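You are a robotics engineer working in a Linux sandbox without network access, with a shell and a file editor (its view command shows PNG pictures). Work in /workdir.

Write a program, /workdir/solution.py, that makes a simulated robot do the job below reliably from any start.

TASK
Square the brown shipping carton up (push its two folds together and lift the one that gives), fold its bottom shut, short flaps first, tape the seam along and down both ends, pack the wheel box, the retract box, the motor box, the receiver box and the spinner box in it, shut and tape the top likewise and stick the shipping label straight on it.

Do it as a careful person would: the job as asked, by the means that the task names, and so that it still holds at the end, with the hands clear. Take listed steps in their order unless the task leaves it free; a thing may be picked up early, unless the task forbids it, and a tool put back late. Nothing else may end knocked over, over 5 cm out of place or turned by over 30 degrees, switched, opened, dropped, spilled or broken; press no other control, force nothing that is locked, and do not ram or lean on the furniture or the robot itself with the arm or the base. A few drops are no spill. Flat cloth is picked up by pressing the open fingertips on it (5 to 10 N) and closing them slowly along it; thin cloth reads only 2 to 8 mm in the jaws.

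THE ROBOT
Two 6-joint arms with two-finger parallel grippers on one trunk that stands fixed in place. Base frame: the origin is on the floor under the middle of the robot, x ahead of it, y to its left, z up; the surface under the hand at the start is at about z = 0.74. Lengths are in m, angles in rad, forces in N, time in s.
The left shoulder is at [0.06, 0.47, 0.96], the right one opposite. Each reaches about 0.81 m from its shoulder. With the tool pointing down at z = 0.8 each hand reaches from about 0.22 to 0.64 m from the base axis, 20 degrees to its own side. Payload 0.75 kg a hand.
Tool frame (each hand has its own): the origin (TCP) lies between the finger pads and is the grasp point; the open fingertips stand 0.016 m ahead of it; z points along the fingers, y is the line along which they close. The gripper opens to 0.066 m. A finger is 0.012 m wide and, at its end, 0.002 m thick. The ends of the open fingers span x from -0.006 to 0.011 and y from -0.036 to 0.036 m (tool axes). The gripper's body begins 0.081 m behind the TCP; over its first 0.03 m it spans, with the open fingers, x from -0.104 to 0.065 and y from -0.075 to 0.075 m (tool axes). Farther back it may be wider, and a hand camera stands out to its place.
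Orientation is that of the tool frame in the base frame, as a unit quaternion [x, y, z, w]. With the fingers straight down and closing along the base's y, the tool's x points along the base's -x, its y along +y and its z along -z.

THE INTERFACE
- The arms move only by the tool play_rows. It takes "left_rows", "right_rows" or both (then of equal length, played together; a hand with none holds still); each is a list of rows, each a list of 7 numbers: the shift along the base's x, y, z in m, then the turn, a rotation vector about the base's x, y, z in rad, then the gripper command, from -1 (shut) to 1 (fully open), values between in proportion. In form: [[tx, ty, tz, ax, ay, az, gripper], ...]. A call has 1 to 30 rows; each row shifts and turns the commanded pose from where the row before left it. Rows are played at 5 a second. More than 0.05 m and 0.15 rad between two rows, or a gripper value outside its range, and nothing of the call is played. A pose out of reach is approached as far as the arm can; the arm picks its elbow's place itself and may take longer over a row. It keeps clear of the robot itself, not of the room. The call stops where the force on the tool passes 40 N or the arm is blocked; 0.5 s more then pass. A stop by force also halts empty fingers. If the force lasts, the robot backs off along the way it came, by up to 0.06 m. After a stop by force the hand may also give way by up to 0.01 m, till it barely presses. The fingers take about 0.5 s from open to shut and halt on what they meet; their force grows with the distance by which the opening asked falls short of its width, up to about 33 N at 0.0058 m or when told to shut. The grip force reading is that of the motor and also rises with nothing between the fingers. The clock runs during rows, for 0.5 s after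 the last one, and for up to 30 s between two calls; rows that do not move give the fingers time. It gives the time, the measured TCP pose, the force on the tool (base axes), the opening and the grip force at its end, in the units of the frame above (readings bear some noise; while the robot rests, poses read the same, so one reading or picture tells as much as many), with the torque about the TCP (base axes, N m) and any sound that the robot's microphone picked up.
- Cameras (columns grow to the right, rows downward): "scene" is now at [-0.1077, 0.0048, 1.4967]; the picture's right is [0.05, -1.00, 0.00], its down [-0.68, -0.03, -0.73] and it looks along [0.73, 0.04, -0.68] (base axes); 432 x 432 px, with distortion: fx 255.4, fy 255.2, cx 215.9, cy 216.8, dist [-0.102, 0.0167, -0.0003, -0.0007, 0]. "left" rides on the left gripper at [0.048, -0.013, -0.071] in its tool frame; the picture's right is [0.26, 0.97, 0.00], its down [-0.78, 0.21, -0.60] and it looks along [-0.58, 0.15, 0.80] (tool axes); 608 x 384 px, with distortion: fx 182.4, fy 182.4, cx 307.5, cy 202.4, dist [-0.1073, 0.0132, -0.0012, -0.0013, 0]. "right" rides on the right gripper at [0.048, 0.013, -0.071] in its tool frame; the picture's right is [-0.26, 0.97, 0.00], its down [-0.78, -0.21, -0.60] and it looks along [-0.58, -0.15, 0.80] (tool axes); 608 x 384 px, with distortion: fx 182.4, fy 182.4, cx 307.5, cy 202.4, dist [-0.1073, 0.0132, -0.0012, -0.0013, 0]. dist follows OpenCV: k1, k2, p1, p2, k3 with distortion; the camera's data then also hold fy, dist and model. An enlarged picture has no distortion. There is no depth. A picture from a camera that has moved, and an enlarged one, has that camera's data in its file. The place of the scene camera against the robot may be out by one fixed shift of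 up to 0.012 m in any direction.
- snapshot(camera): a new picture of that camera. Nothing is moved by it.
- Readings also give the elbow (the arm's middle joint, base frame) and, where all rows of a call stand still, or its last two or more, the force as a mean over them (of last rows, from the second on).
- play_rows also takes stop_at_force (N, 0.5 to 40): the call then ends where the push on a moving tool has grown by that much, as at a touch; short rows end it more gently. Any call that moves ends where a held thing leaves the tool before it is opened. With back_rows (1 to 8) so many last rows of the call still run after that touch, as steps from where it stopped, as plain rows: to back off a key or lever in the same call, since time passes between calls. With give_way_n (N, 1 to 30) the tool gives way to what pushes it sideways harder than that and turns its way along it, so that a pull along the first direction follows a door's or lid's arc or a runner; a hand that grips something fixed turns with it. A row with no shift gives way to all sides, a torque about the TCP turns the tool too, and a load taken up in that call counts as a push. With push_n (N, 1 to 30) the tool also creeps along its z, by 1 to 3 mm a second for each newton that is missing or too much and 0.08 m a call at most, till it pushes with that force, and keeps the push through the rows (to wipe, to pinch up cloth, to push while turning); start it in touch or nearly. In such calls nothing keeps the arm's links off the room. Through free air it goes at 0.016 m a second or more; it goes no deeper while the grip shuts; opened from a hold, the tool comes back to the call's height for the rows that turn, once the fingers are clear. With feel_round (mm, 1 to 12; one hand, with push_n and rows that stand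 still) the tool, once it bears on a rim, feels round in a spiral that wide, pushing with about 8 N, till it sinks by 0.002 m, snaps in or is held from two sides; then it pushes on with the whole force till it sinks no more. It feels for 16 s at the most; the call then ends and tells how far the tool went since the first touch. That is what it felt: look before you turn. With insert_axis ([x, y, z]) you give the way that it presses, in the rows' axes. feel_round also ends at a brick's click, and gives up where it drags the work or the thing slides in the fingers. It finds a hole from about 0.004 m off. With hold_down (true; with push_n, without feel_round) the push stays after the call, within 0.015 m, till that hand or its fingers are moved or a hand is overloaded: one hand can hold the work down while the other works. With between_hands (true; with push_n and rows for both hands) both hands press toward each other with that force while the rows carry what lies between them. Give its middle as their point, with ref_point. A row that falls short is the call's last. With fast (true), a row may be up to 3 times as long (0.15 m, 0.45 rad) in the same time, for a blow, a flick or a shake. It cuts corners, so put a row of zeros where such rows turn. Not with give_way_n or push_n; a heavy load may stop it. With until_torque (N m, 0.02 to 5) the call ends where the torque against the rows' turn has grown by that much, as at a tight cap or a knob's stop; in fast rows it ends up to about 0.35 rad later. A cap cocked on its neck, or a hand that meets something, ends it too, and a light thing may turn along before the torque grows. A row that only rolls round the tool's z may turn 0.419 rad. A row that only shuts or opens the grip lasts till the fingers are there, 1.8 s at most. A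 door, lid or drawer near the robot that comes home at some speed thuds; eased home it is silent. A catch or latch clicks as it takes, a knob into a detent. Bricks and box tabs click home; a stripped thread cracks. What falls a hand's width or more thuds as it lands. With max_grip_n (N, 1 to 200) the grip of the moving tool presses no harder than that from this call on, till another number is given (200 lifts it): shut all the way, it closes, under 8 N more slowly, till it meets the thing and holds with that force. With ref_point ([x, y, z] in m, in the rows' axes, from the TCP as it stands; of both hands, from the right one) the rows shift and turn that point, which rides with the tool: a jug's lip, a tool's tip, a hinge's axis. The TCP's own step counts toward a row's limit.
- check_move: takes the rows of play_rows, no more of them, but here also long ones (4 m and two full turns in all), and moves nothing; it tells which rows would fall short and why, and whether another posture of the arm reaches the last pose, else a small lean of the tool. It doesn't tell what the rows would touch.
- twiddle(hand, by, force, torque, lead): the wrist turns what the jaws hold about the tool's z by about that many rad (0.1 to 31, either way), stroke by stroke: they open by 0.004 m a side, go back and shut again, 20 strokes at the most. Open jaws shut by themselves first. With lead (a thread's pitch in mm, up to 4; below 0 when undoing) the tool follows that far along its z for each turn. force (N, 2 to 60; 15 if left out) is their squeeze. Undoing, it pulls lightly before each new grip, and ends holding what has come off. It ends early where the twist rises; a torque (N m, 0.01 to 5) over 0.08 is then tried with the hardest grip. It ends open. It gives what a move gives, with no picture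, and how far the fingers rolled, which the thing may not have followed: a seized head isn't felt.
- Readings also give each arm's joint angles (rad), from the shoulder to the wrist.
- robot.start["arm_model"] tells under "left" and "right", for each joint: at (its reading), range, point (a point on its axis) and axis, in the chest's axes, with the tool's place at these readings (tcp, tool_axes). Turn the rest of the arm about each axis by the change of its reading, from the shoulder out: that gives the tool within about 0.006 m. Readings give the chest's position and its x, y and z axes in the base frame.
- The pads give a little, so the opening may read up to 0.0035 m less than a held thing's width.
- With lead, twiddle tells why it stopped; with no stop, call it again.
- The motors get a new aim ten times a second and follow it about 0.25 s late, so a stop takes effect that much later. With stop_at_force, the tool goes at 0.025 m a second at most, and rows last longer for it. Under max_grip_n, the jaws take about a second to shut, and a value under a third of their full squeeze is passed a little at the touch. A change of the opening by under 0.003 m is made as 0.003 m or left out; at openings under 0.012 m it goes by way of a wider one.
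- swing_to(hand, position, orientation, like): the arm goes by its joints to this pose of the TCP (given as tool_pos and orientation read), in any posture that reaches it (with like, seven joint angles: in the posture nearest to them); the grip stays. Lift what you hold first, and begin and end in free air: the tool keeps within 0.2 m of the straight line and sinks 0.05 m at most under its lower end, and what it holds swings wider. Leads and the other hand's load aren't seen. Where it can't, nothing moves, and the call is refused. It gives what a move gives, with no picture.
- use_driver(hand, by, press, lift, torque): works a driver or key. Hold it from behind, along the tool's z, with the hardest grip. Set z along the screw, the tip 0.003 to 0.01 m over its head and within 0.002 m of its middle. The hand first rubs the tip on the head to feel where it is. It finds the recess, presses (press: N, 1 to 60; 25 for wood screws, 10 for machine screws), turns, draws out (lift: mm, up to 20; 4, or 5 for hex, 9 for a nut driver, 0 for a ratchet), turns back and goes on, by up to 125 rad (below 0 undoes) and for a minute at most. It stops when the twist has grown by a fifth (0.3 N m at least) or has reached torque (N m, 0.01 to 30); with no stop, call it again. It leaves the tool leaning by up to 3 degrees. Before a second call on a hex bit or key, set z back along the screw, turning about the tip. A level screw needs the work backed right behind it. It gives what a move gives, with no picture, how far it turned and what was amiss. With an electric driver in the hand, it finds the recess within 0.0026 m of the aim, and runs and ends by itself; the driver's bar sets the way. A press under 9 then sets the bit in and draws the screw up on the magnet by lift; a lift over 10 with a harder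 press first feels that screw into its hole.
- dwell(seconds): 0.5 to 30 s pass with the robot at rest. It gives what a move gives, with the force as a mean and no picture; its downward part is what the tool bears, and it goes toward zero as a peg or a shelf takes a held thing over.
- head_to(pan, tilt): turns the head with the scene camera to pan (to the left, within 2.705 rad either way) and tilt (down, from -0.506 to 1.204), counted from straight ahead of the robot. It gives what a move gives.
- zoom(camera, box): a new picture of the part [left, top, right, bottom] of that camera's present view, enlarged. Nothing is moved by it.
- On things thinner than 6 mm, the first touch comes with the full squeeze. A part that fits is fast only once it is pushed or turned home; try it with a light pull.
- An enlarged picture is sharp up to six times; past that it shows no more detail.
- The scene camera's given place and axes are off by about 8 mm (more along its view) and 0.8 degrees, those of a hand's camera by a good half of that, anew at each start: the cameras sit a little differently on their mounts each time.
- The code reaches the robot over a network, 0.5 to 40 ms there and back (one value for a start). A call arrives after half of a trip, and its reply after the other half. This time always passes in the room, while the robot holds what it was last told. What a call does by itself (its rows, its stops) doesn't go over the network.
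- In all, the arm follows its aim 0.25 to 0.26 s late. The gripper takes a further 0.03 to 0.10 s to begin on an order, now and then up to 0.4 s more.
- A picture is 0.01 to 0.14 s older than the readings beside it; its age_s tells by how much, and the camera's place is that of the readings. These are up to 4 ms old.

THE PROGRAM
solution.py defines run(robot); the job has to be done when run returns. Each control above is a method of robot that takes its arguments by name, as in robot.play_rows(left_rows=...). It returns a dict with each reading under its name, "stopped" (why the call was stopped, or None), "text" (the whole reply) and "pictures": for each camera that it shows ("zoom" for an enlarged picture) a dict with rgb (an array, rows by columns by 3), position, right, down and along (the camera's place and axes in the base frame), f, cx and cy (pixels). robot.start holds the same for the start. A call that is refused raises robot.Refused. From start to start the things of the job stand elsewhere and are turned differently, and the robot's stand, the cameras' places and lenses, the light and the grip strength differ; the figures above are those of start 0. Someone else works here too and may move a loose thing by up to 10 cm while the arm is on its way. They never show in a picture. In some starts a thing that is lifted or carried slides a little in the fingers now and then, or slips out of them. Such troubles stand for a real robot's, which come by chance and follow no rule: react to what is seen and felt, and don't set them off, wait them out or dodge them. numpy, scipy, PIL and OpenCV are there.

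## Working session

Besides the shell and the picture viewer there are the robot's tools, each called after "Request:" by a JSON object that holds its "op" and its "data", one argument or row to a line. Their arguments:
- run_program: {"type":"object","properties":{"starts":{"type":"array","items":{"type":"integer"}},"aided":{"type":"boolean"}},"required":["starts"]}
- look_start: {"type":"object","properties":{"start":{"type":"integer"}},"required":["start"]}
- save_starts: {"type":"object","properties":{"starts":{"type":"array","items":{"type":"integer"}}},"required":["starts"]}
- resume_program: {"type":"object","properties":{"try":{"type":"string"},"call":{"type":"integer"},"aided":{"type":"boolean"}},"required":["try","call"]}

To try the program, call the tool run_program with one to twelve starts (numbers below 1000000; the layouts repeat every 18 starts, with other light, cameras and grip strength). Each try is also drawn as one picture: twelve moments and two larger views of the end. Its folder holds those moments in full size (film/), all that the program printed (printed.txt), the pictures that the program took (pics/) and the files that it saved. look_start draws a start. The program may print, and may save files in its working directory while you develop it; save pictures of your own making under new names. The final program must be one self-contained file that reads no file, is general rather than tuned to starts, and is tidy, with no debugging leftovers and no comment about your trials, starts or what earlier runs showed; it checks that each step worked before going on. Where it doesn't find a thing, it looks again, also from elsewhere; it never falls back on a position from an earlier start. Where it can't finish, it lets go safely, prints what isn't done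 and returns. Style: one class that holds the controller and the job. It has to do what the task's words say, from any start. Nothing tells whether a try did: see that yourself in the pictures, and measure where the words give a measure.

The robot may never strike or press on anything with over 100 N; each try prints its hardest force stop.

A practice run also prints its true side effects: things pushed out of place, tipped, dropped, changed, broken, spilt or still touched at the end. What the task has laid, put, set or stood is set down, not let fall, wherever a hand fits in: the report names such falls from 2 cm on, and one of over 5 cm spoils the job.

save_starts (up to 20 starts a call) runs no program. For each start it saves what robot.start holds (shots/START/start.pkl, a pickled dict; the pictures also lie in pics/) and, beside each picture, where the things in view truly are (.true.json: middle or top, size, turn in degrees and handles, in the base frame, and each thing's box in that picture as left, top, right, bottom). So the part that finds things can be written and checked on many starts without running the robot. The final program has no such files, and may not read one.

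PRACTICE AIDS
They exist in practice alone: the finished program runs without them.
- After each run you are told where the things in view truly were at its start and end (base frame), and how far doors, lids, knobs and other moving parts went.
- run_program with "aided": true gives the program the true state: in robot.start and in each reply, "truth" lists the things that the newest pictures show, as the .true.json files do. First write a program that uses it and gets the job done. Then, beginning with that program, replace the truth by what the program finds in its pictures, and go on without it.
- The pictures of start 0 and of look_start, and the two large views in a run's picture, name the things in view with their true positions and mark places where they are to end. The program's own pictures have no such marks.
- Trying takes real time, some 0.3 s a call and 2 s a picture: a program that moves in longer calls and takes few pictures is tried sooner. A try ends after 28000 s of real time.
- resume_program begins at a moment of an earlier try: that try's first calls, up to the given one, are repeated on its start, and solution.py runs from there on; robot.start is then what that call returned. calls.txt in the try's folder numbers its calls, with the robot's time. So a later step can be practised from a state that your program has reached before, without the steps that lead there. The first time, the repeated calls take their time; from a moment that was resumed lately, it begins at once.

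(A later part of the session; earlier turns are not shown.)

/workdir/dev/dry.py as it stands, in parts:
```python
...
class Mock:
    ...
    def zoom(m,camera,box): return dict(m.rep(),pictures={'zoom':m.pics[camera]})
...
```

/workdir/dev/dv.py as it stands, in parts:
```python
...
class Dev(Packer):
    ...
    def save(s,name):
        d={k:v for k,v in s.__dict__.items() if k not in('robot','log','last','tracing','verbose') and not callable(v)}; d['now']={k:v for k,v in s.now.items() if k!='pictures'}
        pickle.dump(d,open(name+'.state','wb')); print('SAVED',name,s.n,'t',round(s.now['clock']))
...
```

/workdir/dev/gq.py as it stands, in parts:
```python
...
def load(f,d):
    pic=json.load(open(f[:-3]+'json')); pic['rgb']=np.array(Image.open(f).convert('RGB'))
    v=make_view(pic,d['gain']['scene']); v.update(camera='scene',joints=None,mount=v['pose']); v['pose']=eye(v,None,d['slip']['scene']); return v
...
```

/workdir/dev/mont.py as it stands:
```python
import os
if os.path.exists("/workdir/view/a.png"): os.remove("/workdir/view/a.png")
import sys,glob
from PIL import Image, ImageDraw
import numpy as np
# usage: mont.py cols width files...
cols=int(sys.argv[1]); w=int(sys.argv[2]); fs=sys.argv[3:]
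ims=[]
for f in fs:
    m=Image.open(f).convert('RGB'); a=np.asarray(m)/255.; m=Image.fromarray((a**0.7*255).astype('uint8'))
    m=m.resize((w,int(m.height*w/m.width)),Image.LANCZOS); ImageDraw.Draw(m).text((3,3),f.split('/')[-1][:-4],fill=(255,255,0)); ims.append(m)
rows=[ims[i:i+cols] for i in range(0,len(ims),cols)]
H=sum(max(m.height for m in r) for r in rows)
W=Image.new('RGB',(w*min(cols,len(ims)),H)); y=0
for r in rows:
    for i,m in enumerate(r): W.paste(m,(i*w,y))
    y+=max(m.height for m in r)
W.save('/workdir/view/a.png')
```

View /workdir/view/b.png

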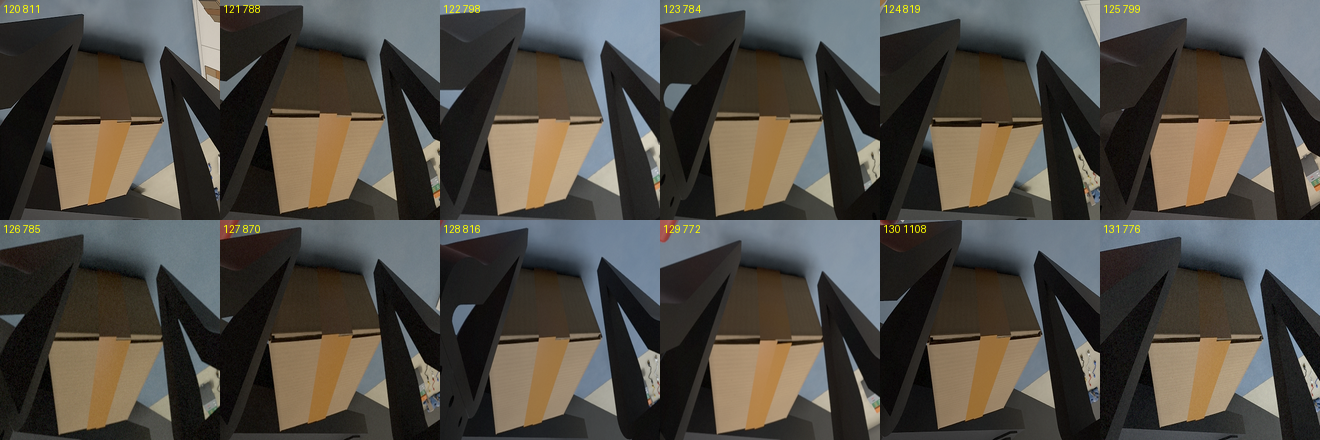

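```bash
cd /workdir && ls runs/136_start130/pics/*.png | xargs -n1 basename | sed 's/.png//' | sort -n | tr '\n' ' '; echo; ls runs/136_start128/pics/*.png | xargs -n1 basename | sed 's/.png//' | sort -n | tr '\n' ' '; echo; ls runs/136_start130/film runs/136_start128/film runs/136_start127/film; sed -n 1,12p runs/136_start130/calls.txt
```

```text
000_left 000_right 000_scene 003_scene 004_zoom 005_left 006_right 008_left 009_right 011_left 012_right 015_left 016_right 018_left 019_right 021_left 022_right 025_left 026_right 028_left 029_right 031_left 032_right 035_zoom 036_zoom 039_scene 040_zoom 042_zoom 053_zoom 055_zoom 090_zoom 091_zoom 092_zoom 094_zoom 116_zoom 117_zoom 118_zoom 119_zoom 120_zoom 121_zoom 123_zoom 137_zoom 138_zoom 139_zoom 141_zoom 148_zoom 149_zoom 150_zoom 153_zoom 161_zoom 162_zoom 163_zoom 165_zoom 177_zoom 178_zoom 179_zoom 181_zoom 205_zoom 206_zoom 207_zoom 208_zoom 209_zoom 210_zoom 213_zoom 221_zoom 222_zoom 223_zoom 225_scene 226_zoom 228_zoom 248_scene 249_zoom 251_scene 252_zoom 254_zoom 267_scene 268_zoom 270_zoom 271_zoom 272_zoom 273_zoom 274_zoom 275_zoom 277_zoom 286_zoom 287_zoom 288_zoom 290_scene 291_zoom 293_zoom 307_zoom 374_scene 375_zoom 376_zoom 377_zoom 378_zoom 380_zoom 387_zoom 388_zoom 389_zoom 391_scene 392_zoom 394_zoom 407_zoom 464_scene 465_zoom 467_scene 468_zoom 470_zoom 484_scene 485_zoom 487_zoom 488_zoom 489_zoom 490_zoom 491_zoom 492_zoom 494_zoom 496_zoom 498_zoom 523_zoom 524_zoom 525_zoom 526_zoom 527_zoom 528_zoom 530_zoom 542_zoom 543_zoom 544_zoom 546_zoom 554_zoom 555_zoom 556_zoom 557_scene 558_zoom 559_scene 560_zoom 561_scene 562_zoom 563_scene 564_zoom 565_scene 566_zoom 572_right 579_scene 580_zoom 581_scene 582_zoom 583_scene 584_zoom 585_scene 586_zoom 587_scene 588_zoom 594_right 600_scene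 601_zoom 602_scene 603_zoom 604_scene 605_zoom 606_scene 607_zoom 608_scene 609_zoom 616_right 622_scene 623_zoom 624_scene 625_zoom 626_scene 627_zoom 628_scene 629_zoom 630_scene 631_zoom 636_right 642_scene 643_zoom 644_scene 645_zoom 646_scene 647_zoom 648_scene 649_zoom 650_scene 651_zoom 656_right 662_scene 663_zoom 664_scene 665_zoom 666_scene 667_zoom 668_scene 669_zoom 670_scene 671_zoom 677_right 684_scene 685_zoom 686_scene 687_zoom 688_scene 689_zoom 690_scene 691_zoom 692_scene 693_zoom 700_right 704_right 713_zoom 717_right 732_zoom 733_right 736_scene 737_zoom 738_scene 739_zoom 740_scene 741_zoom 742_scene 743_zoom 750_right 754_right 762_zoom 767_right 782_zoom 783_right 786_scene 787_zoom 788_scene 789_zoom 790_scene 791_zoom 796_right 801_right 812_zoom 815_right 827_zoom 828_right 830_scene 831_zoom 832_scene 833_zoom 840_right 847_scene 848_zoom 849_scene 850_zoom 856_right 863_scene 864_zoom 865_scene 866_zoom 873_right 877_right 889_zoom 893_right 906_zoom 907_right 909_scene 910_zoom 917_right 923_scene 924_zoom 931_right 934_right 940_zoom 943_right 951_zoom 952_right 956_zoom 1021_zoom 1022_zoom 1023_zoom 1024_zoom 1025_zoom 1026_zoom 1028_zoom 1034_zoom 1035_zoom 1036_zoom 1038_scene 1039_zoom 1041_zoom 1051_zoom 1102_scene 1103_zoom 1104_zoom 1105_zoom 1106_zoom 1108_zoom 1110_zoom 1111_scene 1112_zoom 1115_scene 1116_zoom 1117_zoom 1129_zoom 1132_zoom 1141_zoom 1142_zoom 1143_zoom 1156_zoom 1157_zoom 1158_zoom 1159_zoom 
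000_left 000_right 000_scene 003_scene 004_zoom 005_left 006_right 008_left 009_right 011_left 012_right 015_left 016_right 018_left 019_right 021_left 022_right 025_left 026_right 028_left 029_right 031_left 032_right 035_zoom 036_zoom 039_scene 040_zoom 042_zoom 052_zoom 054_zoom 090_zoom 091_zoom 092_zoom 094_zoom 111_zoom 112_zoom 113_zoom 114_zoom 116_zoom 117_zoom 119_zoom 135_zoom 136_zoom 137_zoom 139_zoom 146_zoom 147_zoom 148_zoom 151_zoom 161_zoom 162_zoom 163_zoom 166_zoom 179_zoom 180_zoom 181_zoom 183_zoom 209_zoom 210_zoom 211_zoom 212_zoom 213_zoom 214_zoom 216_zoom 225_zoom 226_zoom 227_zoom 229_scene 230_zoom 232_zoom 248_zoom 304_scene 305_zoom 306_zoom 307_zoom 308_zoom 310_zoom 312_zoom 314_zoom 340_zoom 341_zoom 342_zoom 343_zoom 344_zoom 345_zoom 347_zoom 358_zoom 359_zoom 360_zoom 362_zoom 370_zoom 371_zoom 372_zoom 373_scene 374_zoom 375_scene 376_zoom 377_scene 378_zoom 379_scene 380_zoom 381_scene 382_zoom 389_right 396_scene 397_zoom 398_scene 399_zoom 400_scene 401_zoom 402_scene 403_zoom 404_scene 405_zoom 412_right 415_right 425_zoom 430_right 443_zoom 444_right 446_scene 447_zoom 448_scene 449_zoom 450_scene 451_zoom 452_scene 453_zoom 457_right 461_right 472_zoom 475_right 491_zoom 492_right 494_scene 495_zoom 496_scene 497_zoom 498_scene 499_zoom 505_right 509_right 520_zoom 521_zoom 522_zoom 523_zoom 524_zoom 525_zoom 526_scene 527_zoom 528_scene 529_zoom 530_scene 531_zoom 537_right 541_right 549_zoom 553_right 567_zoom 568_right 570_scene 571_zoom 572_scene 573_zoom 579_right 583_right 593_zoom 597_right 610_zoom 611_right 613_scene 614_zoom 619_right 622_right 632_zoom 636_right 650_zoom 651_right 655_zoom 723_zoom 724_zoom 725_zoom 726_zoom 727_zoom 728_zoom 730_zoom 737_zoom 738_zoom 739_zoom 741_scene 742_zoom 744_zoom 754_zoom 810_scene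 811_zoom 812_zoom 813_zoom 814_zoom 816_zoom 818_zoom 819_scene 820_zoom 823_scene 824_zoom 825_zoom 835_zoom 840_zoom 850_zoom 851_zoom 852_zoom 866_zoom 867_zoom 868_zoom 869_zoom 
runs/136_start127/film:
00_0s.png
01_68s.png
02_200s.png
03_361s.png
04_464s.png
05_492s.png
06_526s.png
07_668s.png
08_757s.png
09_859s.png
10_984s.png
11_1052s.png

runs/136_start128/film:
00_0s.png
01_67s.png
02_159s.png
03_301s.png
04_445s.png
05_485s.png
06_512s.png
07_547s.png
08_661s.png
09_803s.png
10_870s.png
11_937s.png

runs/136_start130/film:
00_0s.png
01_233s.png
02_617s.png
03_682s.png
04_696s.png
05_723s.png
06_765s.png
07_806s.png
08_864s.png
09_937s.png
10_1119s.png
11_1231s.png
1 1.1 s head_to
2 4.3 s play_rows
3 4.3 s snapshot
4 4.3 s zoom
5 4.5 s snapshot
6 4.6 s snapshot
7 6.5 s play_rows
8 6.5 s snapshot
9 6.6 s snapshot
10 8.4 s play_rows
11 8.4 s snapshot
12 8.4 s snapshot
```

```bash
cd /workdir && cat > /tmp/mid.py <<'EOF'
import json,glob,os,sys
import numpy as np
from PIL import Image, ImageDraw
def tile(f,w,txt):
    m=Image.open(f).convert('RGB'); a=np.asarray(m)/255.; m=Image.fromarray((a**0.7*255).astype('uint8'))
    m=m.resize((w,int(w*m.height/m.width)),Image.LANCZOS); ImageDraw.Draw(m).text((3,3),txt,fill=(255,255,0)); return m
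T=[];U=[]
for k,s in enumerate(range(120,132)):
    fs=sorted(glob.glob(f'runs/136_start{s}/pics/*.json'),key=lambda f:int(os.path.basename(f).split('_')[0]))
    P=[(f,np.array(json.load(open(f))['position'])) for f in fs]
    far=[i for i,(f,p) in enumerate(P) if np.linalg.norm(p-[0.53,0.26,1.01])<0.045 and 'zoom' in f]
    print(s,[os.path.basename(P[i][0])[:-5] for i in far])
    f=P[far[-1]+1][0]; T.append(tile(f[:-5]+'.png',220,f'{s} {os.path.basename(f)[:-10]}'))
    i=[i for i,(f,p) in enumerate(P) if 'right' in os.path.basename(f)][-1]
    f=P[i+1][0]; U.append(tile(f[:-5]+'.png',220,f'{s} {os.path.basename(f)[:-10]}'))
T+=U
B=Image.new('RGB',(6*220,((len(T)+5)//6)*220))
for i,t in enumerate(T): B.paste(t,((i%6)*220,(i//6)*220))
B.save('view/b.png')
EOF
python3 /tmp/mid.py; P=runs/136_start130/pics; Q=runs/136_start128/pics; python3 dev/mont.py 6 220 $P/226_zoom.png $P/228_zoom.png $P/249_zoom.png $P/252_zoom.png $P/268_zoom.png $P/291_zoom.png $P/307_zoom.png $P/375_zoom.png $P/376_zoom.png $P/392_zoom.png $P/407_zoom.png $P/465_zoom.png $P/468_zoom.png $P/485_zoom.png $P/487_zoom.png $P/496_zoom.png $Q/499_zoom.png $Q/509_right.png $Q/520_zoom.png $Q/523_zoom.png $Q/527_zoom.png $Q/531_zoom.png $Q/541_right.png $Q/567_zoom.png
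```

```text
120 ['342_zoom']
121 ['310_zoom']
122 ['301_zoom']
123 ['292_zoom']
124 ['334_zoom']
125 ['309_zoom']
126 ['306_zoom']
127 ['305_zoom']
128 ['310_zoom']
129 ['310_zoom']
130 ['494_zoom']
131 ['295_zoom']
```

View /workdir/view/b.png

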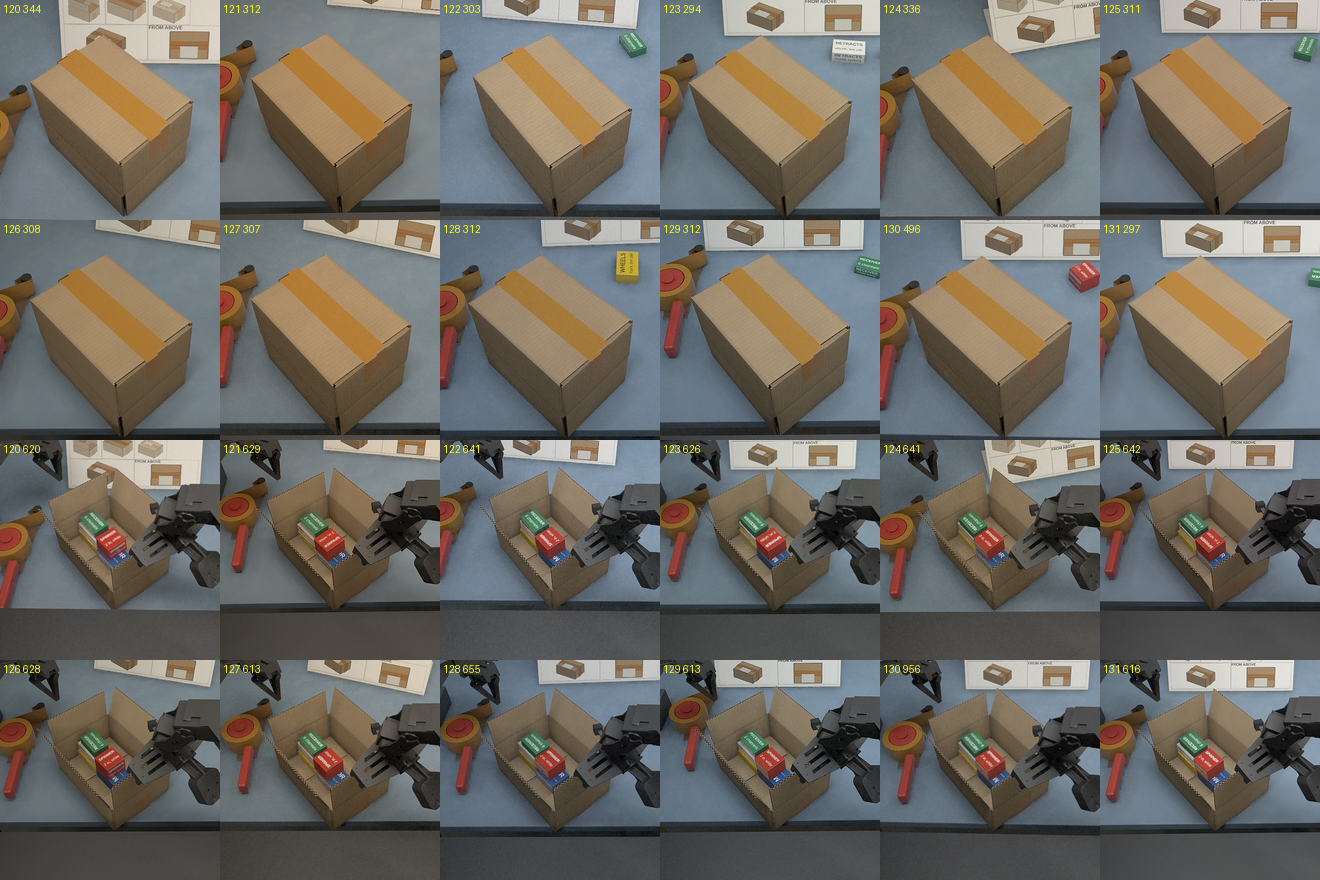

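View /workdir/view/a.png

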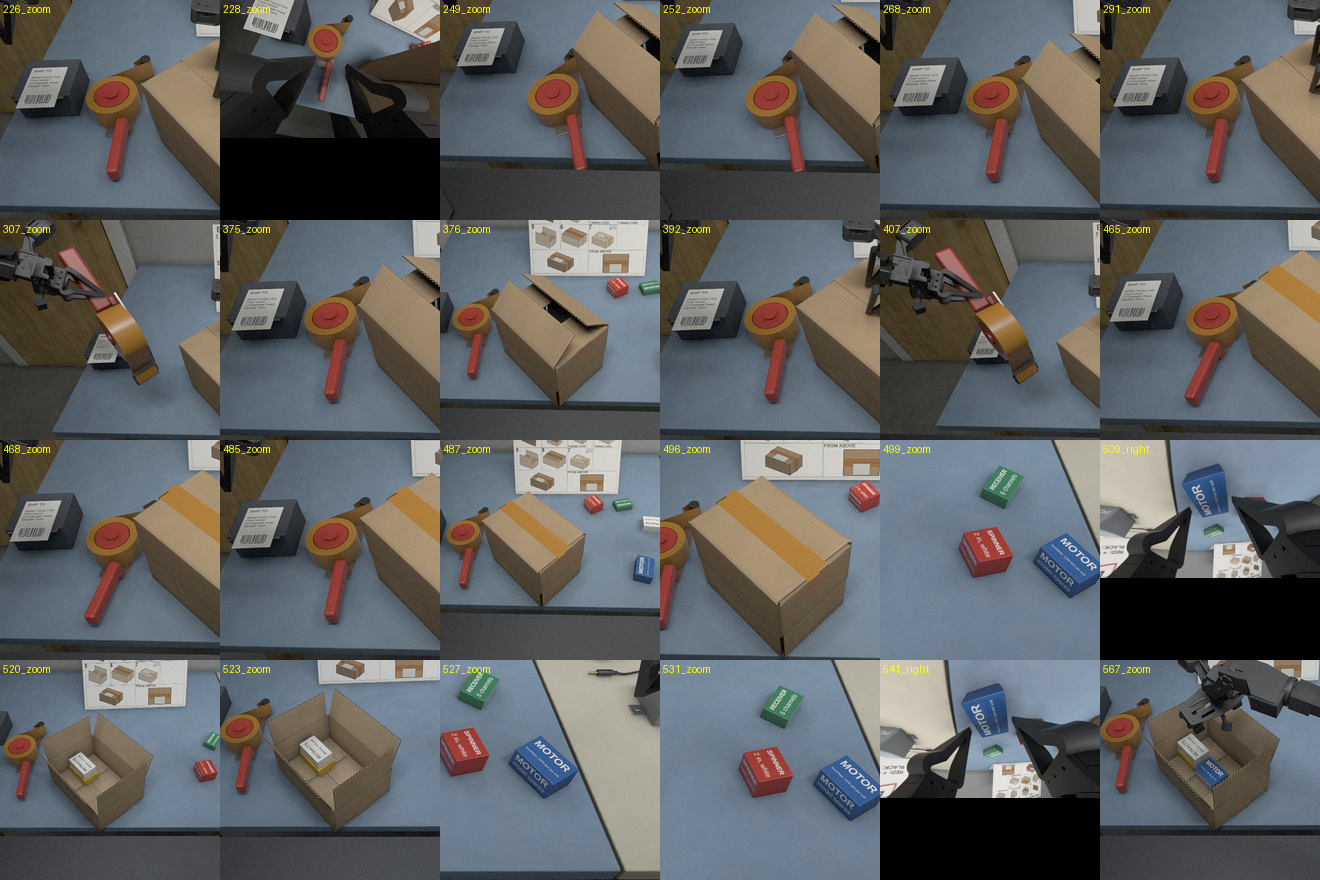

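```bash
cd /workdir && sed -n 215,262p runs/136_start130/calls.txt | awk '{printf "%s:%s:%s ", $1,$2,$4}'; echo; echo; sed -n 280,480p runs/136_start130/calls.txt | awk '{printf "%s:%s:%s ", $1,$2,substr($4,1,4)}'; echo; echo; ls runs/136_start127/pics/*.png | xargs -n1 basename | sed 's/.png//' | sort -n | tail -62| tr '\n' ' '; sed -n 1,150p src/f_tape.py
```

```text
215:258.6:play_rows 216:259.3:swing_to 217:259.3:snapshot 218:259.4:zoom 219:260.5:play_rows 220:260.5:snapshot 221:260.5:zoom 222:263.6:play_rows 223:263.6:zoom 224:264.6:play_rows 225:265.4:play_rows 226:266.1:play_rows 227:267.2:play_rows 228:268.0:play_rows 229:268.8:play_rows 230:270.5:play_rows 231:274.2:play_rows 232:275.5:play_rows 233:277.3:play_rows 234:280.2:play_rows 235:280.2:snapshot 236:280.3:zoom 237:281.4:play_rows 238:281.4:zoom 239:281.4:zoom 240:281.5:zoom 241:283.4:zoom 242:283.4:zoom 243:283.4:zoom 244:286.9:play_rows 245:287.0:zoom 246:287.8:play_rows 247:288.6:play_rows 248:289.3:play_rows 249:290.0:play_rows 250:291.5:play_rows 251:292.5:play_rows 252:295.8:play_rows 253:295.8:zoom 254:295.8:zoom 255:296.4:zoom 256:297.2:play_rows 257:297.2:snapshot 258:297.3:zoom 259:301.4:play_rows 260:301.4:zoom 261:302.4:play_rows 262:303.1:play_rows 

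280:329.4:play 281:330.3:play 282:331.8:play 283:332.5:play 284:333.3:play 285:334.2:play 286:336.3:play 287:342.1:play 288:342.8:play 289:343.5:play 290:344.3:play 291:345.0:play 292:345.8:play 293:346.9:play 294:349.1:play 295:352.2:play 296:356.1:play 297:357.8:play 298:358.9:play 299:359.6:play 300:360.4:play 301:361.1:play 302:362.0:play 303:363.6:play 304:364.5:play 305:365.2:play 306:366.1:play 307:368.3:play 308:370.0:play 309:371.1:play 310:371.9:play 311:372.8:play 312:373.5:play 313:374.2:play 314:375.1:play 315:376.3:play 316:377.4:play 317:378.5:play 318:379.7:play 319:380.8:play 320:381.9:play 321:383.1:play 322:384.2:play 323:387.7:play 324:390.1:play 325:392.0:play 326:392.9:play 327:398.3:play 328:402.7:play 329:406.5:play 330:407.2:play 331:408.3:play 332:409.6:play 333:411.4:play 334:415.1:play 335:415.1:snap 336:415.2:zoom 337:415.6:zoom 338:415.6:zoom 339:415.6:zoom 340:419.2:play 341:419.2:zoom 342:420.0:play 343:420.8:play 344:421.5:play 345:423.0:play 346:424.1:play 347:428.1:play 348:428.1:zoom 349:428.1:zoom 350:428.6:zoom 351:429.5:play 352:429.5:snap 353:429.6:zoom 354:433.9:play 355:433.9:zoom 356:434.9:play 357:435.7:play 358:436.5:play 359:437.8:play 360:438.5:play 361:439.2:play 362:440.0:play 363:441.7:play 364:444.9:play 365:449.9:play 366:450.7:play 367:451.4:play 368:451.4:zoom 369:457.0:play 370:457.7:play 371:458.4:play 372:459.3:play 373:460.1:play 374:461.2:play 375:462.1:play 376:463.1:play 377:464.2:play 378:465.5:play 379:466.2:play 380:466.9:play 381:467.9:play 382:470.0:play 383:475.8:play 384:476.5:play 385:477.2:play 386:477.9:play 387:478.6:play 388:479.4:play 389:480.5:play 390:482.9:play 391:486.0:play 392:489.7:play 393:491.3:play 394:492.4:play 395:493.1:play 396:494.5:play 397:495.4:play 398:496.9:play 399:497.9:play 400:498.8:play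 401:499.7:play 402:500.4:play 403:501.1:play 404:502.3:play 405:503.4:play 406:504.5:play 407:505.7:play 408:507.2:play 409:509.5:play 410:511.4:play 411:512.2:play 412:517.3:play 413:521.9:play 414:525.8:play 415:526.9:play 416:528.9:play 417:529.6:play 418:530.3:swin 419:531.2:play 420:534.4:play 421:535.1:swin 422:535.1:snap 423:535.2:zoom 424:536.3:play 425:536.3:snap 426:536.3:zoom 427:540.1:play 428:540.1:zoom 429:541.1:play 430:541.8:play 431:542.5:play 432:543.9:play 433:544.6:play 434:545.3:play 435:546.0:play 436:546.8:play 437:548.5:play 438:550.2:play 439:551.5:play 440:553.3:play 441:556.2:play 442:556.2:snap 443:556.3:zoom 444:557.4:play 445:557.4:zoom 446:557.4:zoom 447:557.5:zoom 448:559.1:zoom 449:559.1:zoom 450:559.1:zoom 451:561.3:play 452:561.3:zoom 453:563.2:play 454:563.2:zoom 455:569.6:play 456:569.7:zoom 457:571.1:play 458:572.3:play 459:573.7:play 460:575.2:play 461:576.4:play 462:577.5:play 463:579.1:play 464:580.5:play 465:581.7:play 466:583.2:play 467:584.8:play 468:586.3:play 469:588.5:play 470:590.5:play 471:592.1:play 472:593.0:play 473:593.9:play 474:595.0:play 475:595.8:play 476:597.8:play 477:600.4:play 478:601.1:play 479:603.9:play 480:603.9:zoom 

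572_right 574_scene 575_zoom 580_right 582_right 593_zoom 596_right 608_zoom 609_right 613_zoom 675_zoom 676_zoom 677_zoom 678_zoom 679_zoom 680_zoom 682_zoom 693_zoom 694_zoom 695_zoom 697_zoom 704_zoom 705_zoom 706_zoom 708_scene 709_zoom 711_zoom 720_zoom 773_scene 774_zoom 775_zoom 776_zoom 777_zoom 779_zoom 787_zoom 788_zoom 789_zoom 791_scene 792_zoom 794_zoom 805_zoom 864_scene 865_zoom 866_zoom 867_zoom 868_zoom 870_zoom 872_zoom 873_scene 874_zoom 877_scene 878_zoom 879_zoom 891_zoom 894_zoom 901_zoom 902_zoom 903_zoom 916_zoom 917_zoom 918_zoom 919_zoom 
    # Tape

    def fit_gun(self, camera, x, y, yaws, faces=(False, True)):
        """Pose of the tape gun that lies on the table with its roll near x, y; None if it is not seen there."""
        def fitted(plate_up):
            def pose_of(place):
                R = turn(Z, place[2]) @ turn(X, 180 * plate_up)
                return vec(*place[:2], TABLE + 0.029) - R @ ROLL, R

            place, quality = self.locate(gun_layers(plate_up), [view], pose_of, [vec(x, y, yaw) for yaw in yaws],
                                         vec(0.02, 0.02, 20), dark=-1 if camera == 'scene' else 0)
            return quality, pose_of(place)

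        view = self.look(camera, vec(x, y, TABLE), 0.5)
        quality, lay = max(map(fitted, faces), key=lambda found: found[0])
        return lay if quality > 0.45 else None

    def find_gun(self):
        self.park('left')
        for camera in ('scene', 'left'):
            spots = self.patches(self.look(camera), 'gun', TABLE + 0.05, 0.035)[:4]
            for x, y in sorted(spots, key=lambda spot: -spot[1]):
                if lay := self.fit_gun(camera, x, y, range(0, 360, 45)):
                    return lay
        raise RuntimeError('the tape gun is not found')

    def grip_gun(self, upright=False):
        """Grip the gun where it lies, and give its pose."""
        def grasp():
            clear_of_trunk = np.clip(500 * (placed(lay, GUN_PINCH)[0] - 0.275), -12, 12)
            pose = gun_grasp(face_up(lay), clear_of_trunk if upright or cramped(lay) else GUN_LEAN)
            return nudged(pose, vec(-0.012, 0, 0, 0, 0, np.pi)) if overturned(lay) else pose

        for _ in range(4):
            lay = self.find_gun()
            self.jaws['left'] = 0.7
            self.travel(left=shifted(grasp(), Z * 0.1))
            last, lay = lay, (lay if overturned(lay)
                              else self.fit_gun('left', *placed(lay, ROLL)[:2], [bearing(lay[1] @ X)], [False]))
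            if lay and alike(lay, last) and self.pinch_gun(grasp()):
                return lay
        raise RuntimeError('the tape gun cannot be gripped')

    def pinch_gun(self, grasp):
        for shift, rise in ((0.03, 0.045), (0.015, 0)):
            self.glide(shift, left=shifted(grasp, Z * rise))
            self.settle('left')
        self.grip(5, left=-1)
        self.relax('left')
        if self.holds_gun():
            return True
        self.release_gun()
        return False

    def holds_gun(self):
        return 0.014 < self.gap('left') < 0.03

    def release_gun(self):
        self.grip(left=0.7)
        self.relax('left')
        self.glide(left=[shifted(self.target('left'), Z * rise) for rise in (0.03, 0.15)])

    def slide_gun(self, lay, goal):
        """Sideways first, so as to pass between the carton and the label's feeder."""
        end = compose(compose(goal, invert(lay)), self.target('left'))
        self.glide(0.012, {'left': Z * 2}, left=[shifted(end, X * (self.target('left')[0] - end[0])), end, end])
        self.release_gun()

    def right_gun(self, lay):
        """Let the overturned gun swivel in the fingers till it hangs from its tail, turn it round and lay it down again."""
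        grasp = tail_grasp(lay, 0, side=-1)
        self.travel(left=shifted(grasp, Z * 0.1))
        if self.pinch_gun(grasp):
            self.glide(0.02, left=[shifted(tail_grasp(lay, angle, side=-1), Z * rise)
                                   for angle, rise in ((25, 0), (50, 0.01), (75, 0.06))])
            self.grip(5, most=8, left=-1)
            self.grip(left=-1)
            self.travel(left=shifted(tail_grasp(lay, 75), Z * 0.06))
            self.glide(0.015, left=[shifted(tail_grasp(lay, 75, GUN_LEAN), Z * 0.05)]
                       + [tail_grasp(lay, *tilts) for tilts in ((70, GUN_LEAN), (55, GUN_LEAN), (40, 30), (20, 15), (0, 0))])
            self.release_gun()

    def restore_gun(self):
        """Slide the gun to its place; if it lies on the wrong face, to where there is room to turn it over."""
        lay = self.grip_gun(upright=True)
        goal = shifted(self.gun_home, X * (0.55 - self.gun_home[0][0]) * overturned(lay))
        self.slide_gun(face_up(lay), goal)
        if overturned(lay):
            self.right_gun(goal)

    def take_gun(self):
        """Lift the gun; one that lies too near the trunk for the leaning hand is slid forward first."""
        lay = self.grip_gun()
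        self.gun_home = self.gun_home or lay
        if cramped(lay):
            self.slide_gun(lay, shifted(lay, X * (0.39 - placed(lay, GUN_PINCH)[0])))
            lay = self.grip_gun()
        self.gun_place, self.gun = lay, compose(invert(gun_grasp(lay)), lay)
        self.glide(left=self.gun_path())

    def gun_path(self, least=0.0):
        """From the table till the gun hangs, at least this high: the handle rises first, so that its weight does not twist it."""
        p, R = self.gun_place
        return [gun_grasp((p + vec((x - p[0]) * share, 0, max(rise, least)), R @ turn(Y, angle)))
                for angle, x, share, rise in ((20, 0.57, 0.4, 0.012), (40, 0.535, 0.8, 0.025),
                                              (60, 0.465, 1, 0.045), (70, 0.375, 1, 0.12))]

    def return_gun(self):
        """Lay the gun down, with room for it to have swung in the fingers, and see that it lies as it did before."""
        self.relax('left')
        if self.gun and self.holds_gun():
            self.travel(left=self.gun_path()[-1])
            self.glide(left=self.gun_path(0.065)[::-1] + [shifted(gun_grasp(self.gun_place), Z * rise) for rise in (0.04, 0.012)])
            self.settle('left', within=0.004, tries=1)
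            self.gun = None
            self.glide(0.006, {'left': -Z * 2}, left=gun_grasp(self.gun_place))
            self.release_gun()
        self.gun = None
        self.insist(self.restore_gun, lambda: alike(self.find_gun(), self.gun_home), 'the tape gun is not back in its place')
        self.gun_home = None

    def feel_gun(self):
        """Show the gun to the scene camera to see how it sits in the fingers."""
        def pose_of(x):
            return compose(self.gun, (pad + x[:3] - spin(x[3:]) @ pad, spin(x[3:])))

        self.travel(left=self.roller(0.08, 0.93 - self.top(), 48, 0.2))
        self.settle('left', within=0.004)
        hand, pad = self.pose('left'), invert(self.gun)[0]
        view = self.look('scene', placed(compose(hand, self.gun), ROLL), 0.45)
        x, quality = self.locate(gun_layers(), [view], lambda x: compose(hand, pose_of(x)),
                                 [vec(slid, 0, 0, 0, twist, 0) for slid in (0, 0.02) for twist in (-0.15, 0, 0.15)],
                                 vec(0.008, 0.0005, 0.005, 0.005, 0.12, 0.005))
        if quality < 0.4 or not self.holds_gun():
            raise RuntimeError('the tape gun is not in the hand')
        self.gun = pose_of(x)

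    def roller(self, along, rise, slope, aside=0.0):
        """The left hand's pose for the roller along the seam and over the top, the handle at a slope to the seam."""
        c, d, W = self.axes()
        spot = c + d * along + W * aside + Z * (self.top() + rise)
        slopes, most = (slope - np.arange(12), 0.588) if slope > 75 else (slope + np.arange(6), 0.598)
        poses = [compose((spot, frame(W, x=-d * cos(a) - Z * sin(a))), invert(self.gun)) for a in slopes]
        return next((pose for pose in poses if stretch('left', pose) < most), poses[-1])

    def side_hold(self, rise):
        c, d, W = self.axes()
        way = heading(self.place[2] - 115)
        return tip_at(c - d * 0.02 - W * 0.065 + Z * (self.top() + rise), leaning(way * 35, x=-way), 0.003)
```

```bash
cd /workdir && P=runs/136_start130/pics; python3 dev/mont.py 3 440 $P/307_zoom.png $P/376_zoom.png $P/377_zoom.png $P/378_zoom.png $P/380_zoom.png $P/375_zoom.png $P/407_zoom.png $P/494_zoom.png $P/496_zoom.png
```

```text
(no output)
```

View /workdir/view/a.png

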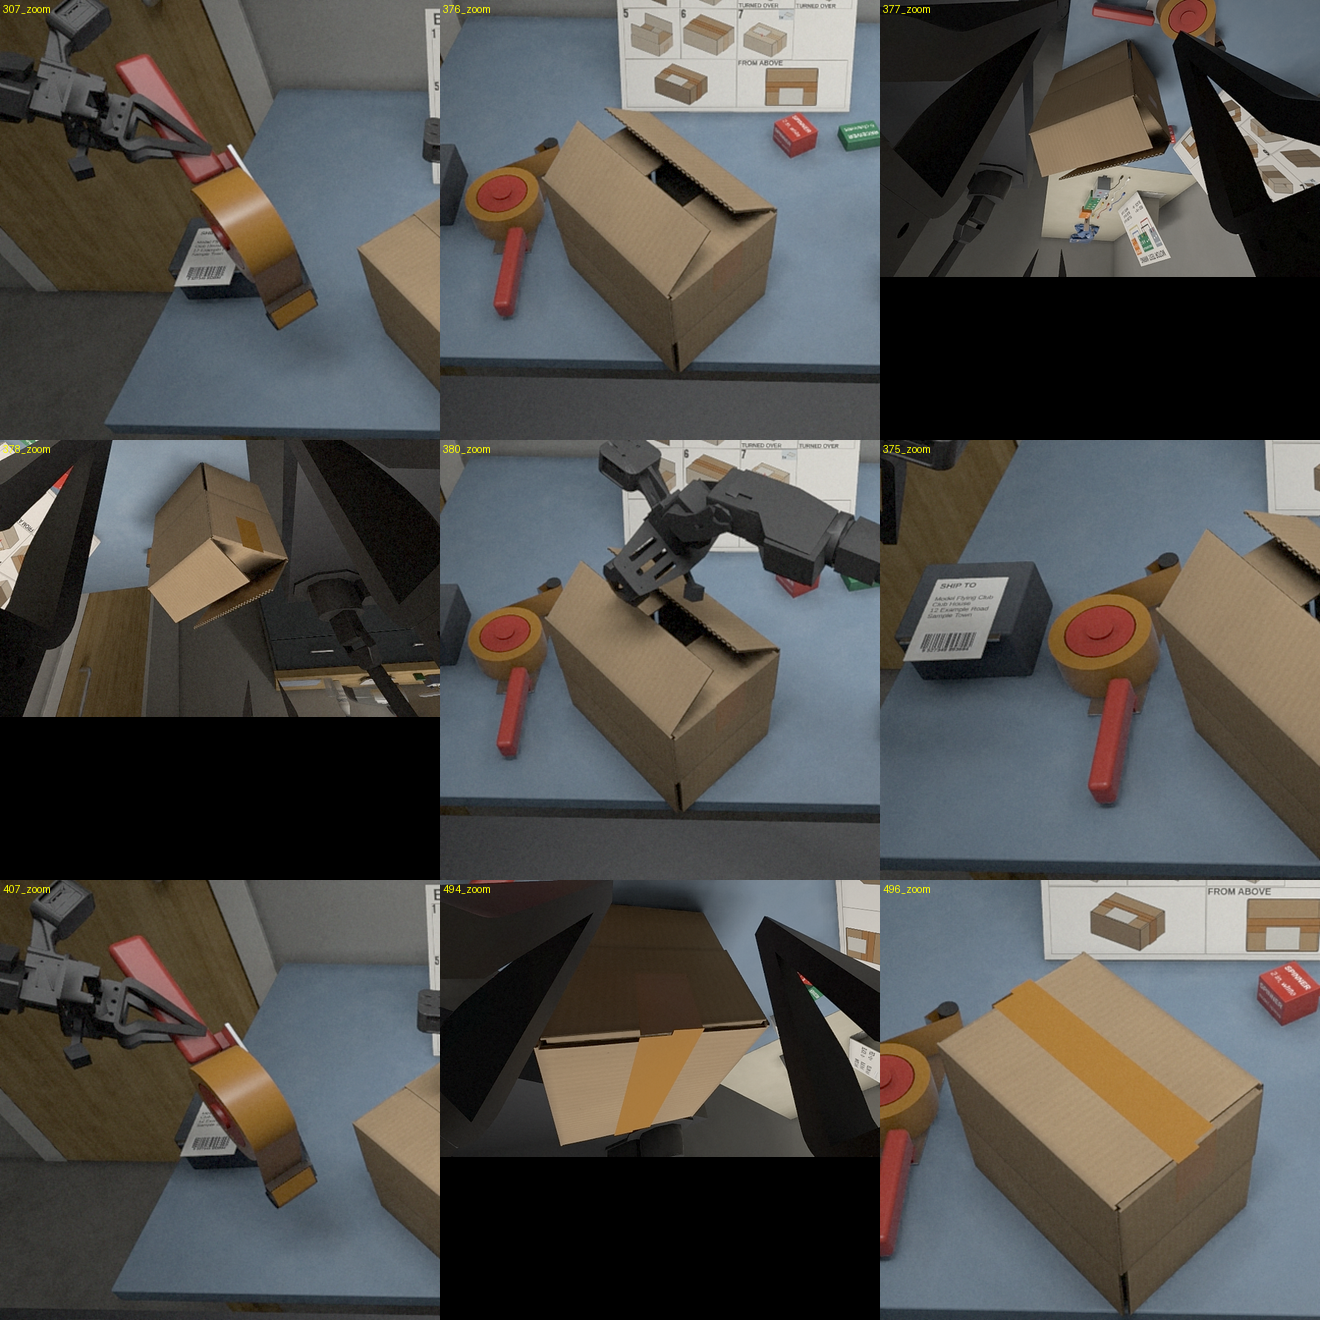

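```bash
cd /workdir && P=runs/136_start127/pics; python3 dev/mont.py 3 400 $P/720_zoom.png $P/775_zoom.png $P/776_zoom.png $P/777_zoom.png $P/870_zoom.png $P/872_zoom.png; md5sum solution.py runs/136_start1*/solution.py | cut -c1-32 | sort | uniq -c; cp -r src src_136; cp solution.py solution_136.py; for s in $(seq 120 131); do python3 - <<EOF
import json,glob,numpy as np
n=sum(1 for f in glob.glob('runs/136_start$s/pics/*zoom.json') if np.linalg.norm(np.array(json.load(open(f))['position'])-[0.53,0.26,0.975])<0.07)
print($s,n,end=' | ')
EOF
done; echo; grep -c . runs/136_start1*/printed.txt; grep -c swing_to runs/136_start1*/calls.txt
```

```text
     13 cc76c16c52286b3888a5e8d96820aca8
120 2 | 121 2 | 122 2 | 123 2 | 124 2 | 125 2 | 126 2 | 127 2 | 128 2 | 129 2 | 130 2 | 131 2 | 
runs/136_start120/printed.txt:1
runs/136_start121/printed.txt:1
runs/136_start122/printed.txt:1
runs/136_start123/printed.txt:1
runs/136_start124/printed.txt:1
runs/136_start125/printed.txt:1
runs/136_start126/printed.txt:1
runs/136_start127/printed.txt:1
runs/136_start128/printed.txt:2
runs/136_start129/printed.txt:1
runs/136_start130/printed.txt:3
runs/136_start131/printed.txt:1
runs/136_start120/calls.txt:0
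runs/136_start121/calls.txt:0
runs/136_start122/calls.txt:0
runs/136_start123/calls.txt:0
runs/136_start124/calls.txt:0
runs/136_start125/calls.txt:0
runs/136_start126/calls.txt:0
runs/136_start127/calls.txt:2
runs/136_start128/calls.txt:2
runs/136_start129/calls.txt:0
runs/136_start130/calls.txt:4
runs/136_start131/calls.txt:0
```

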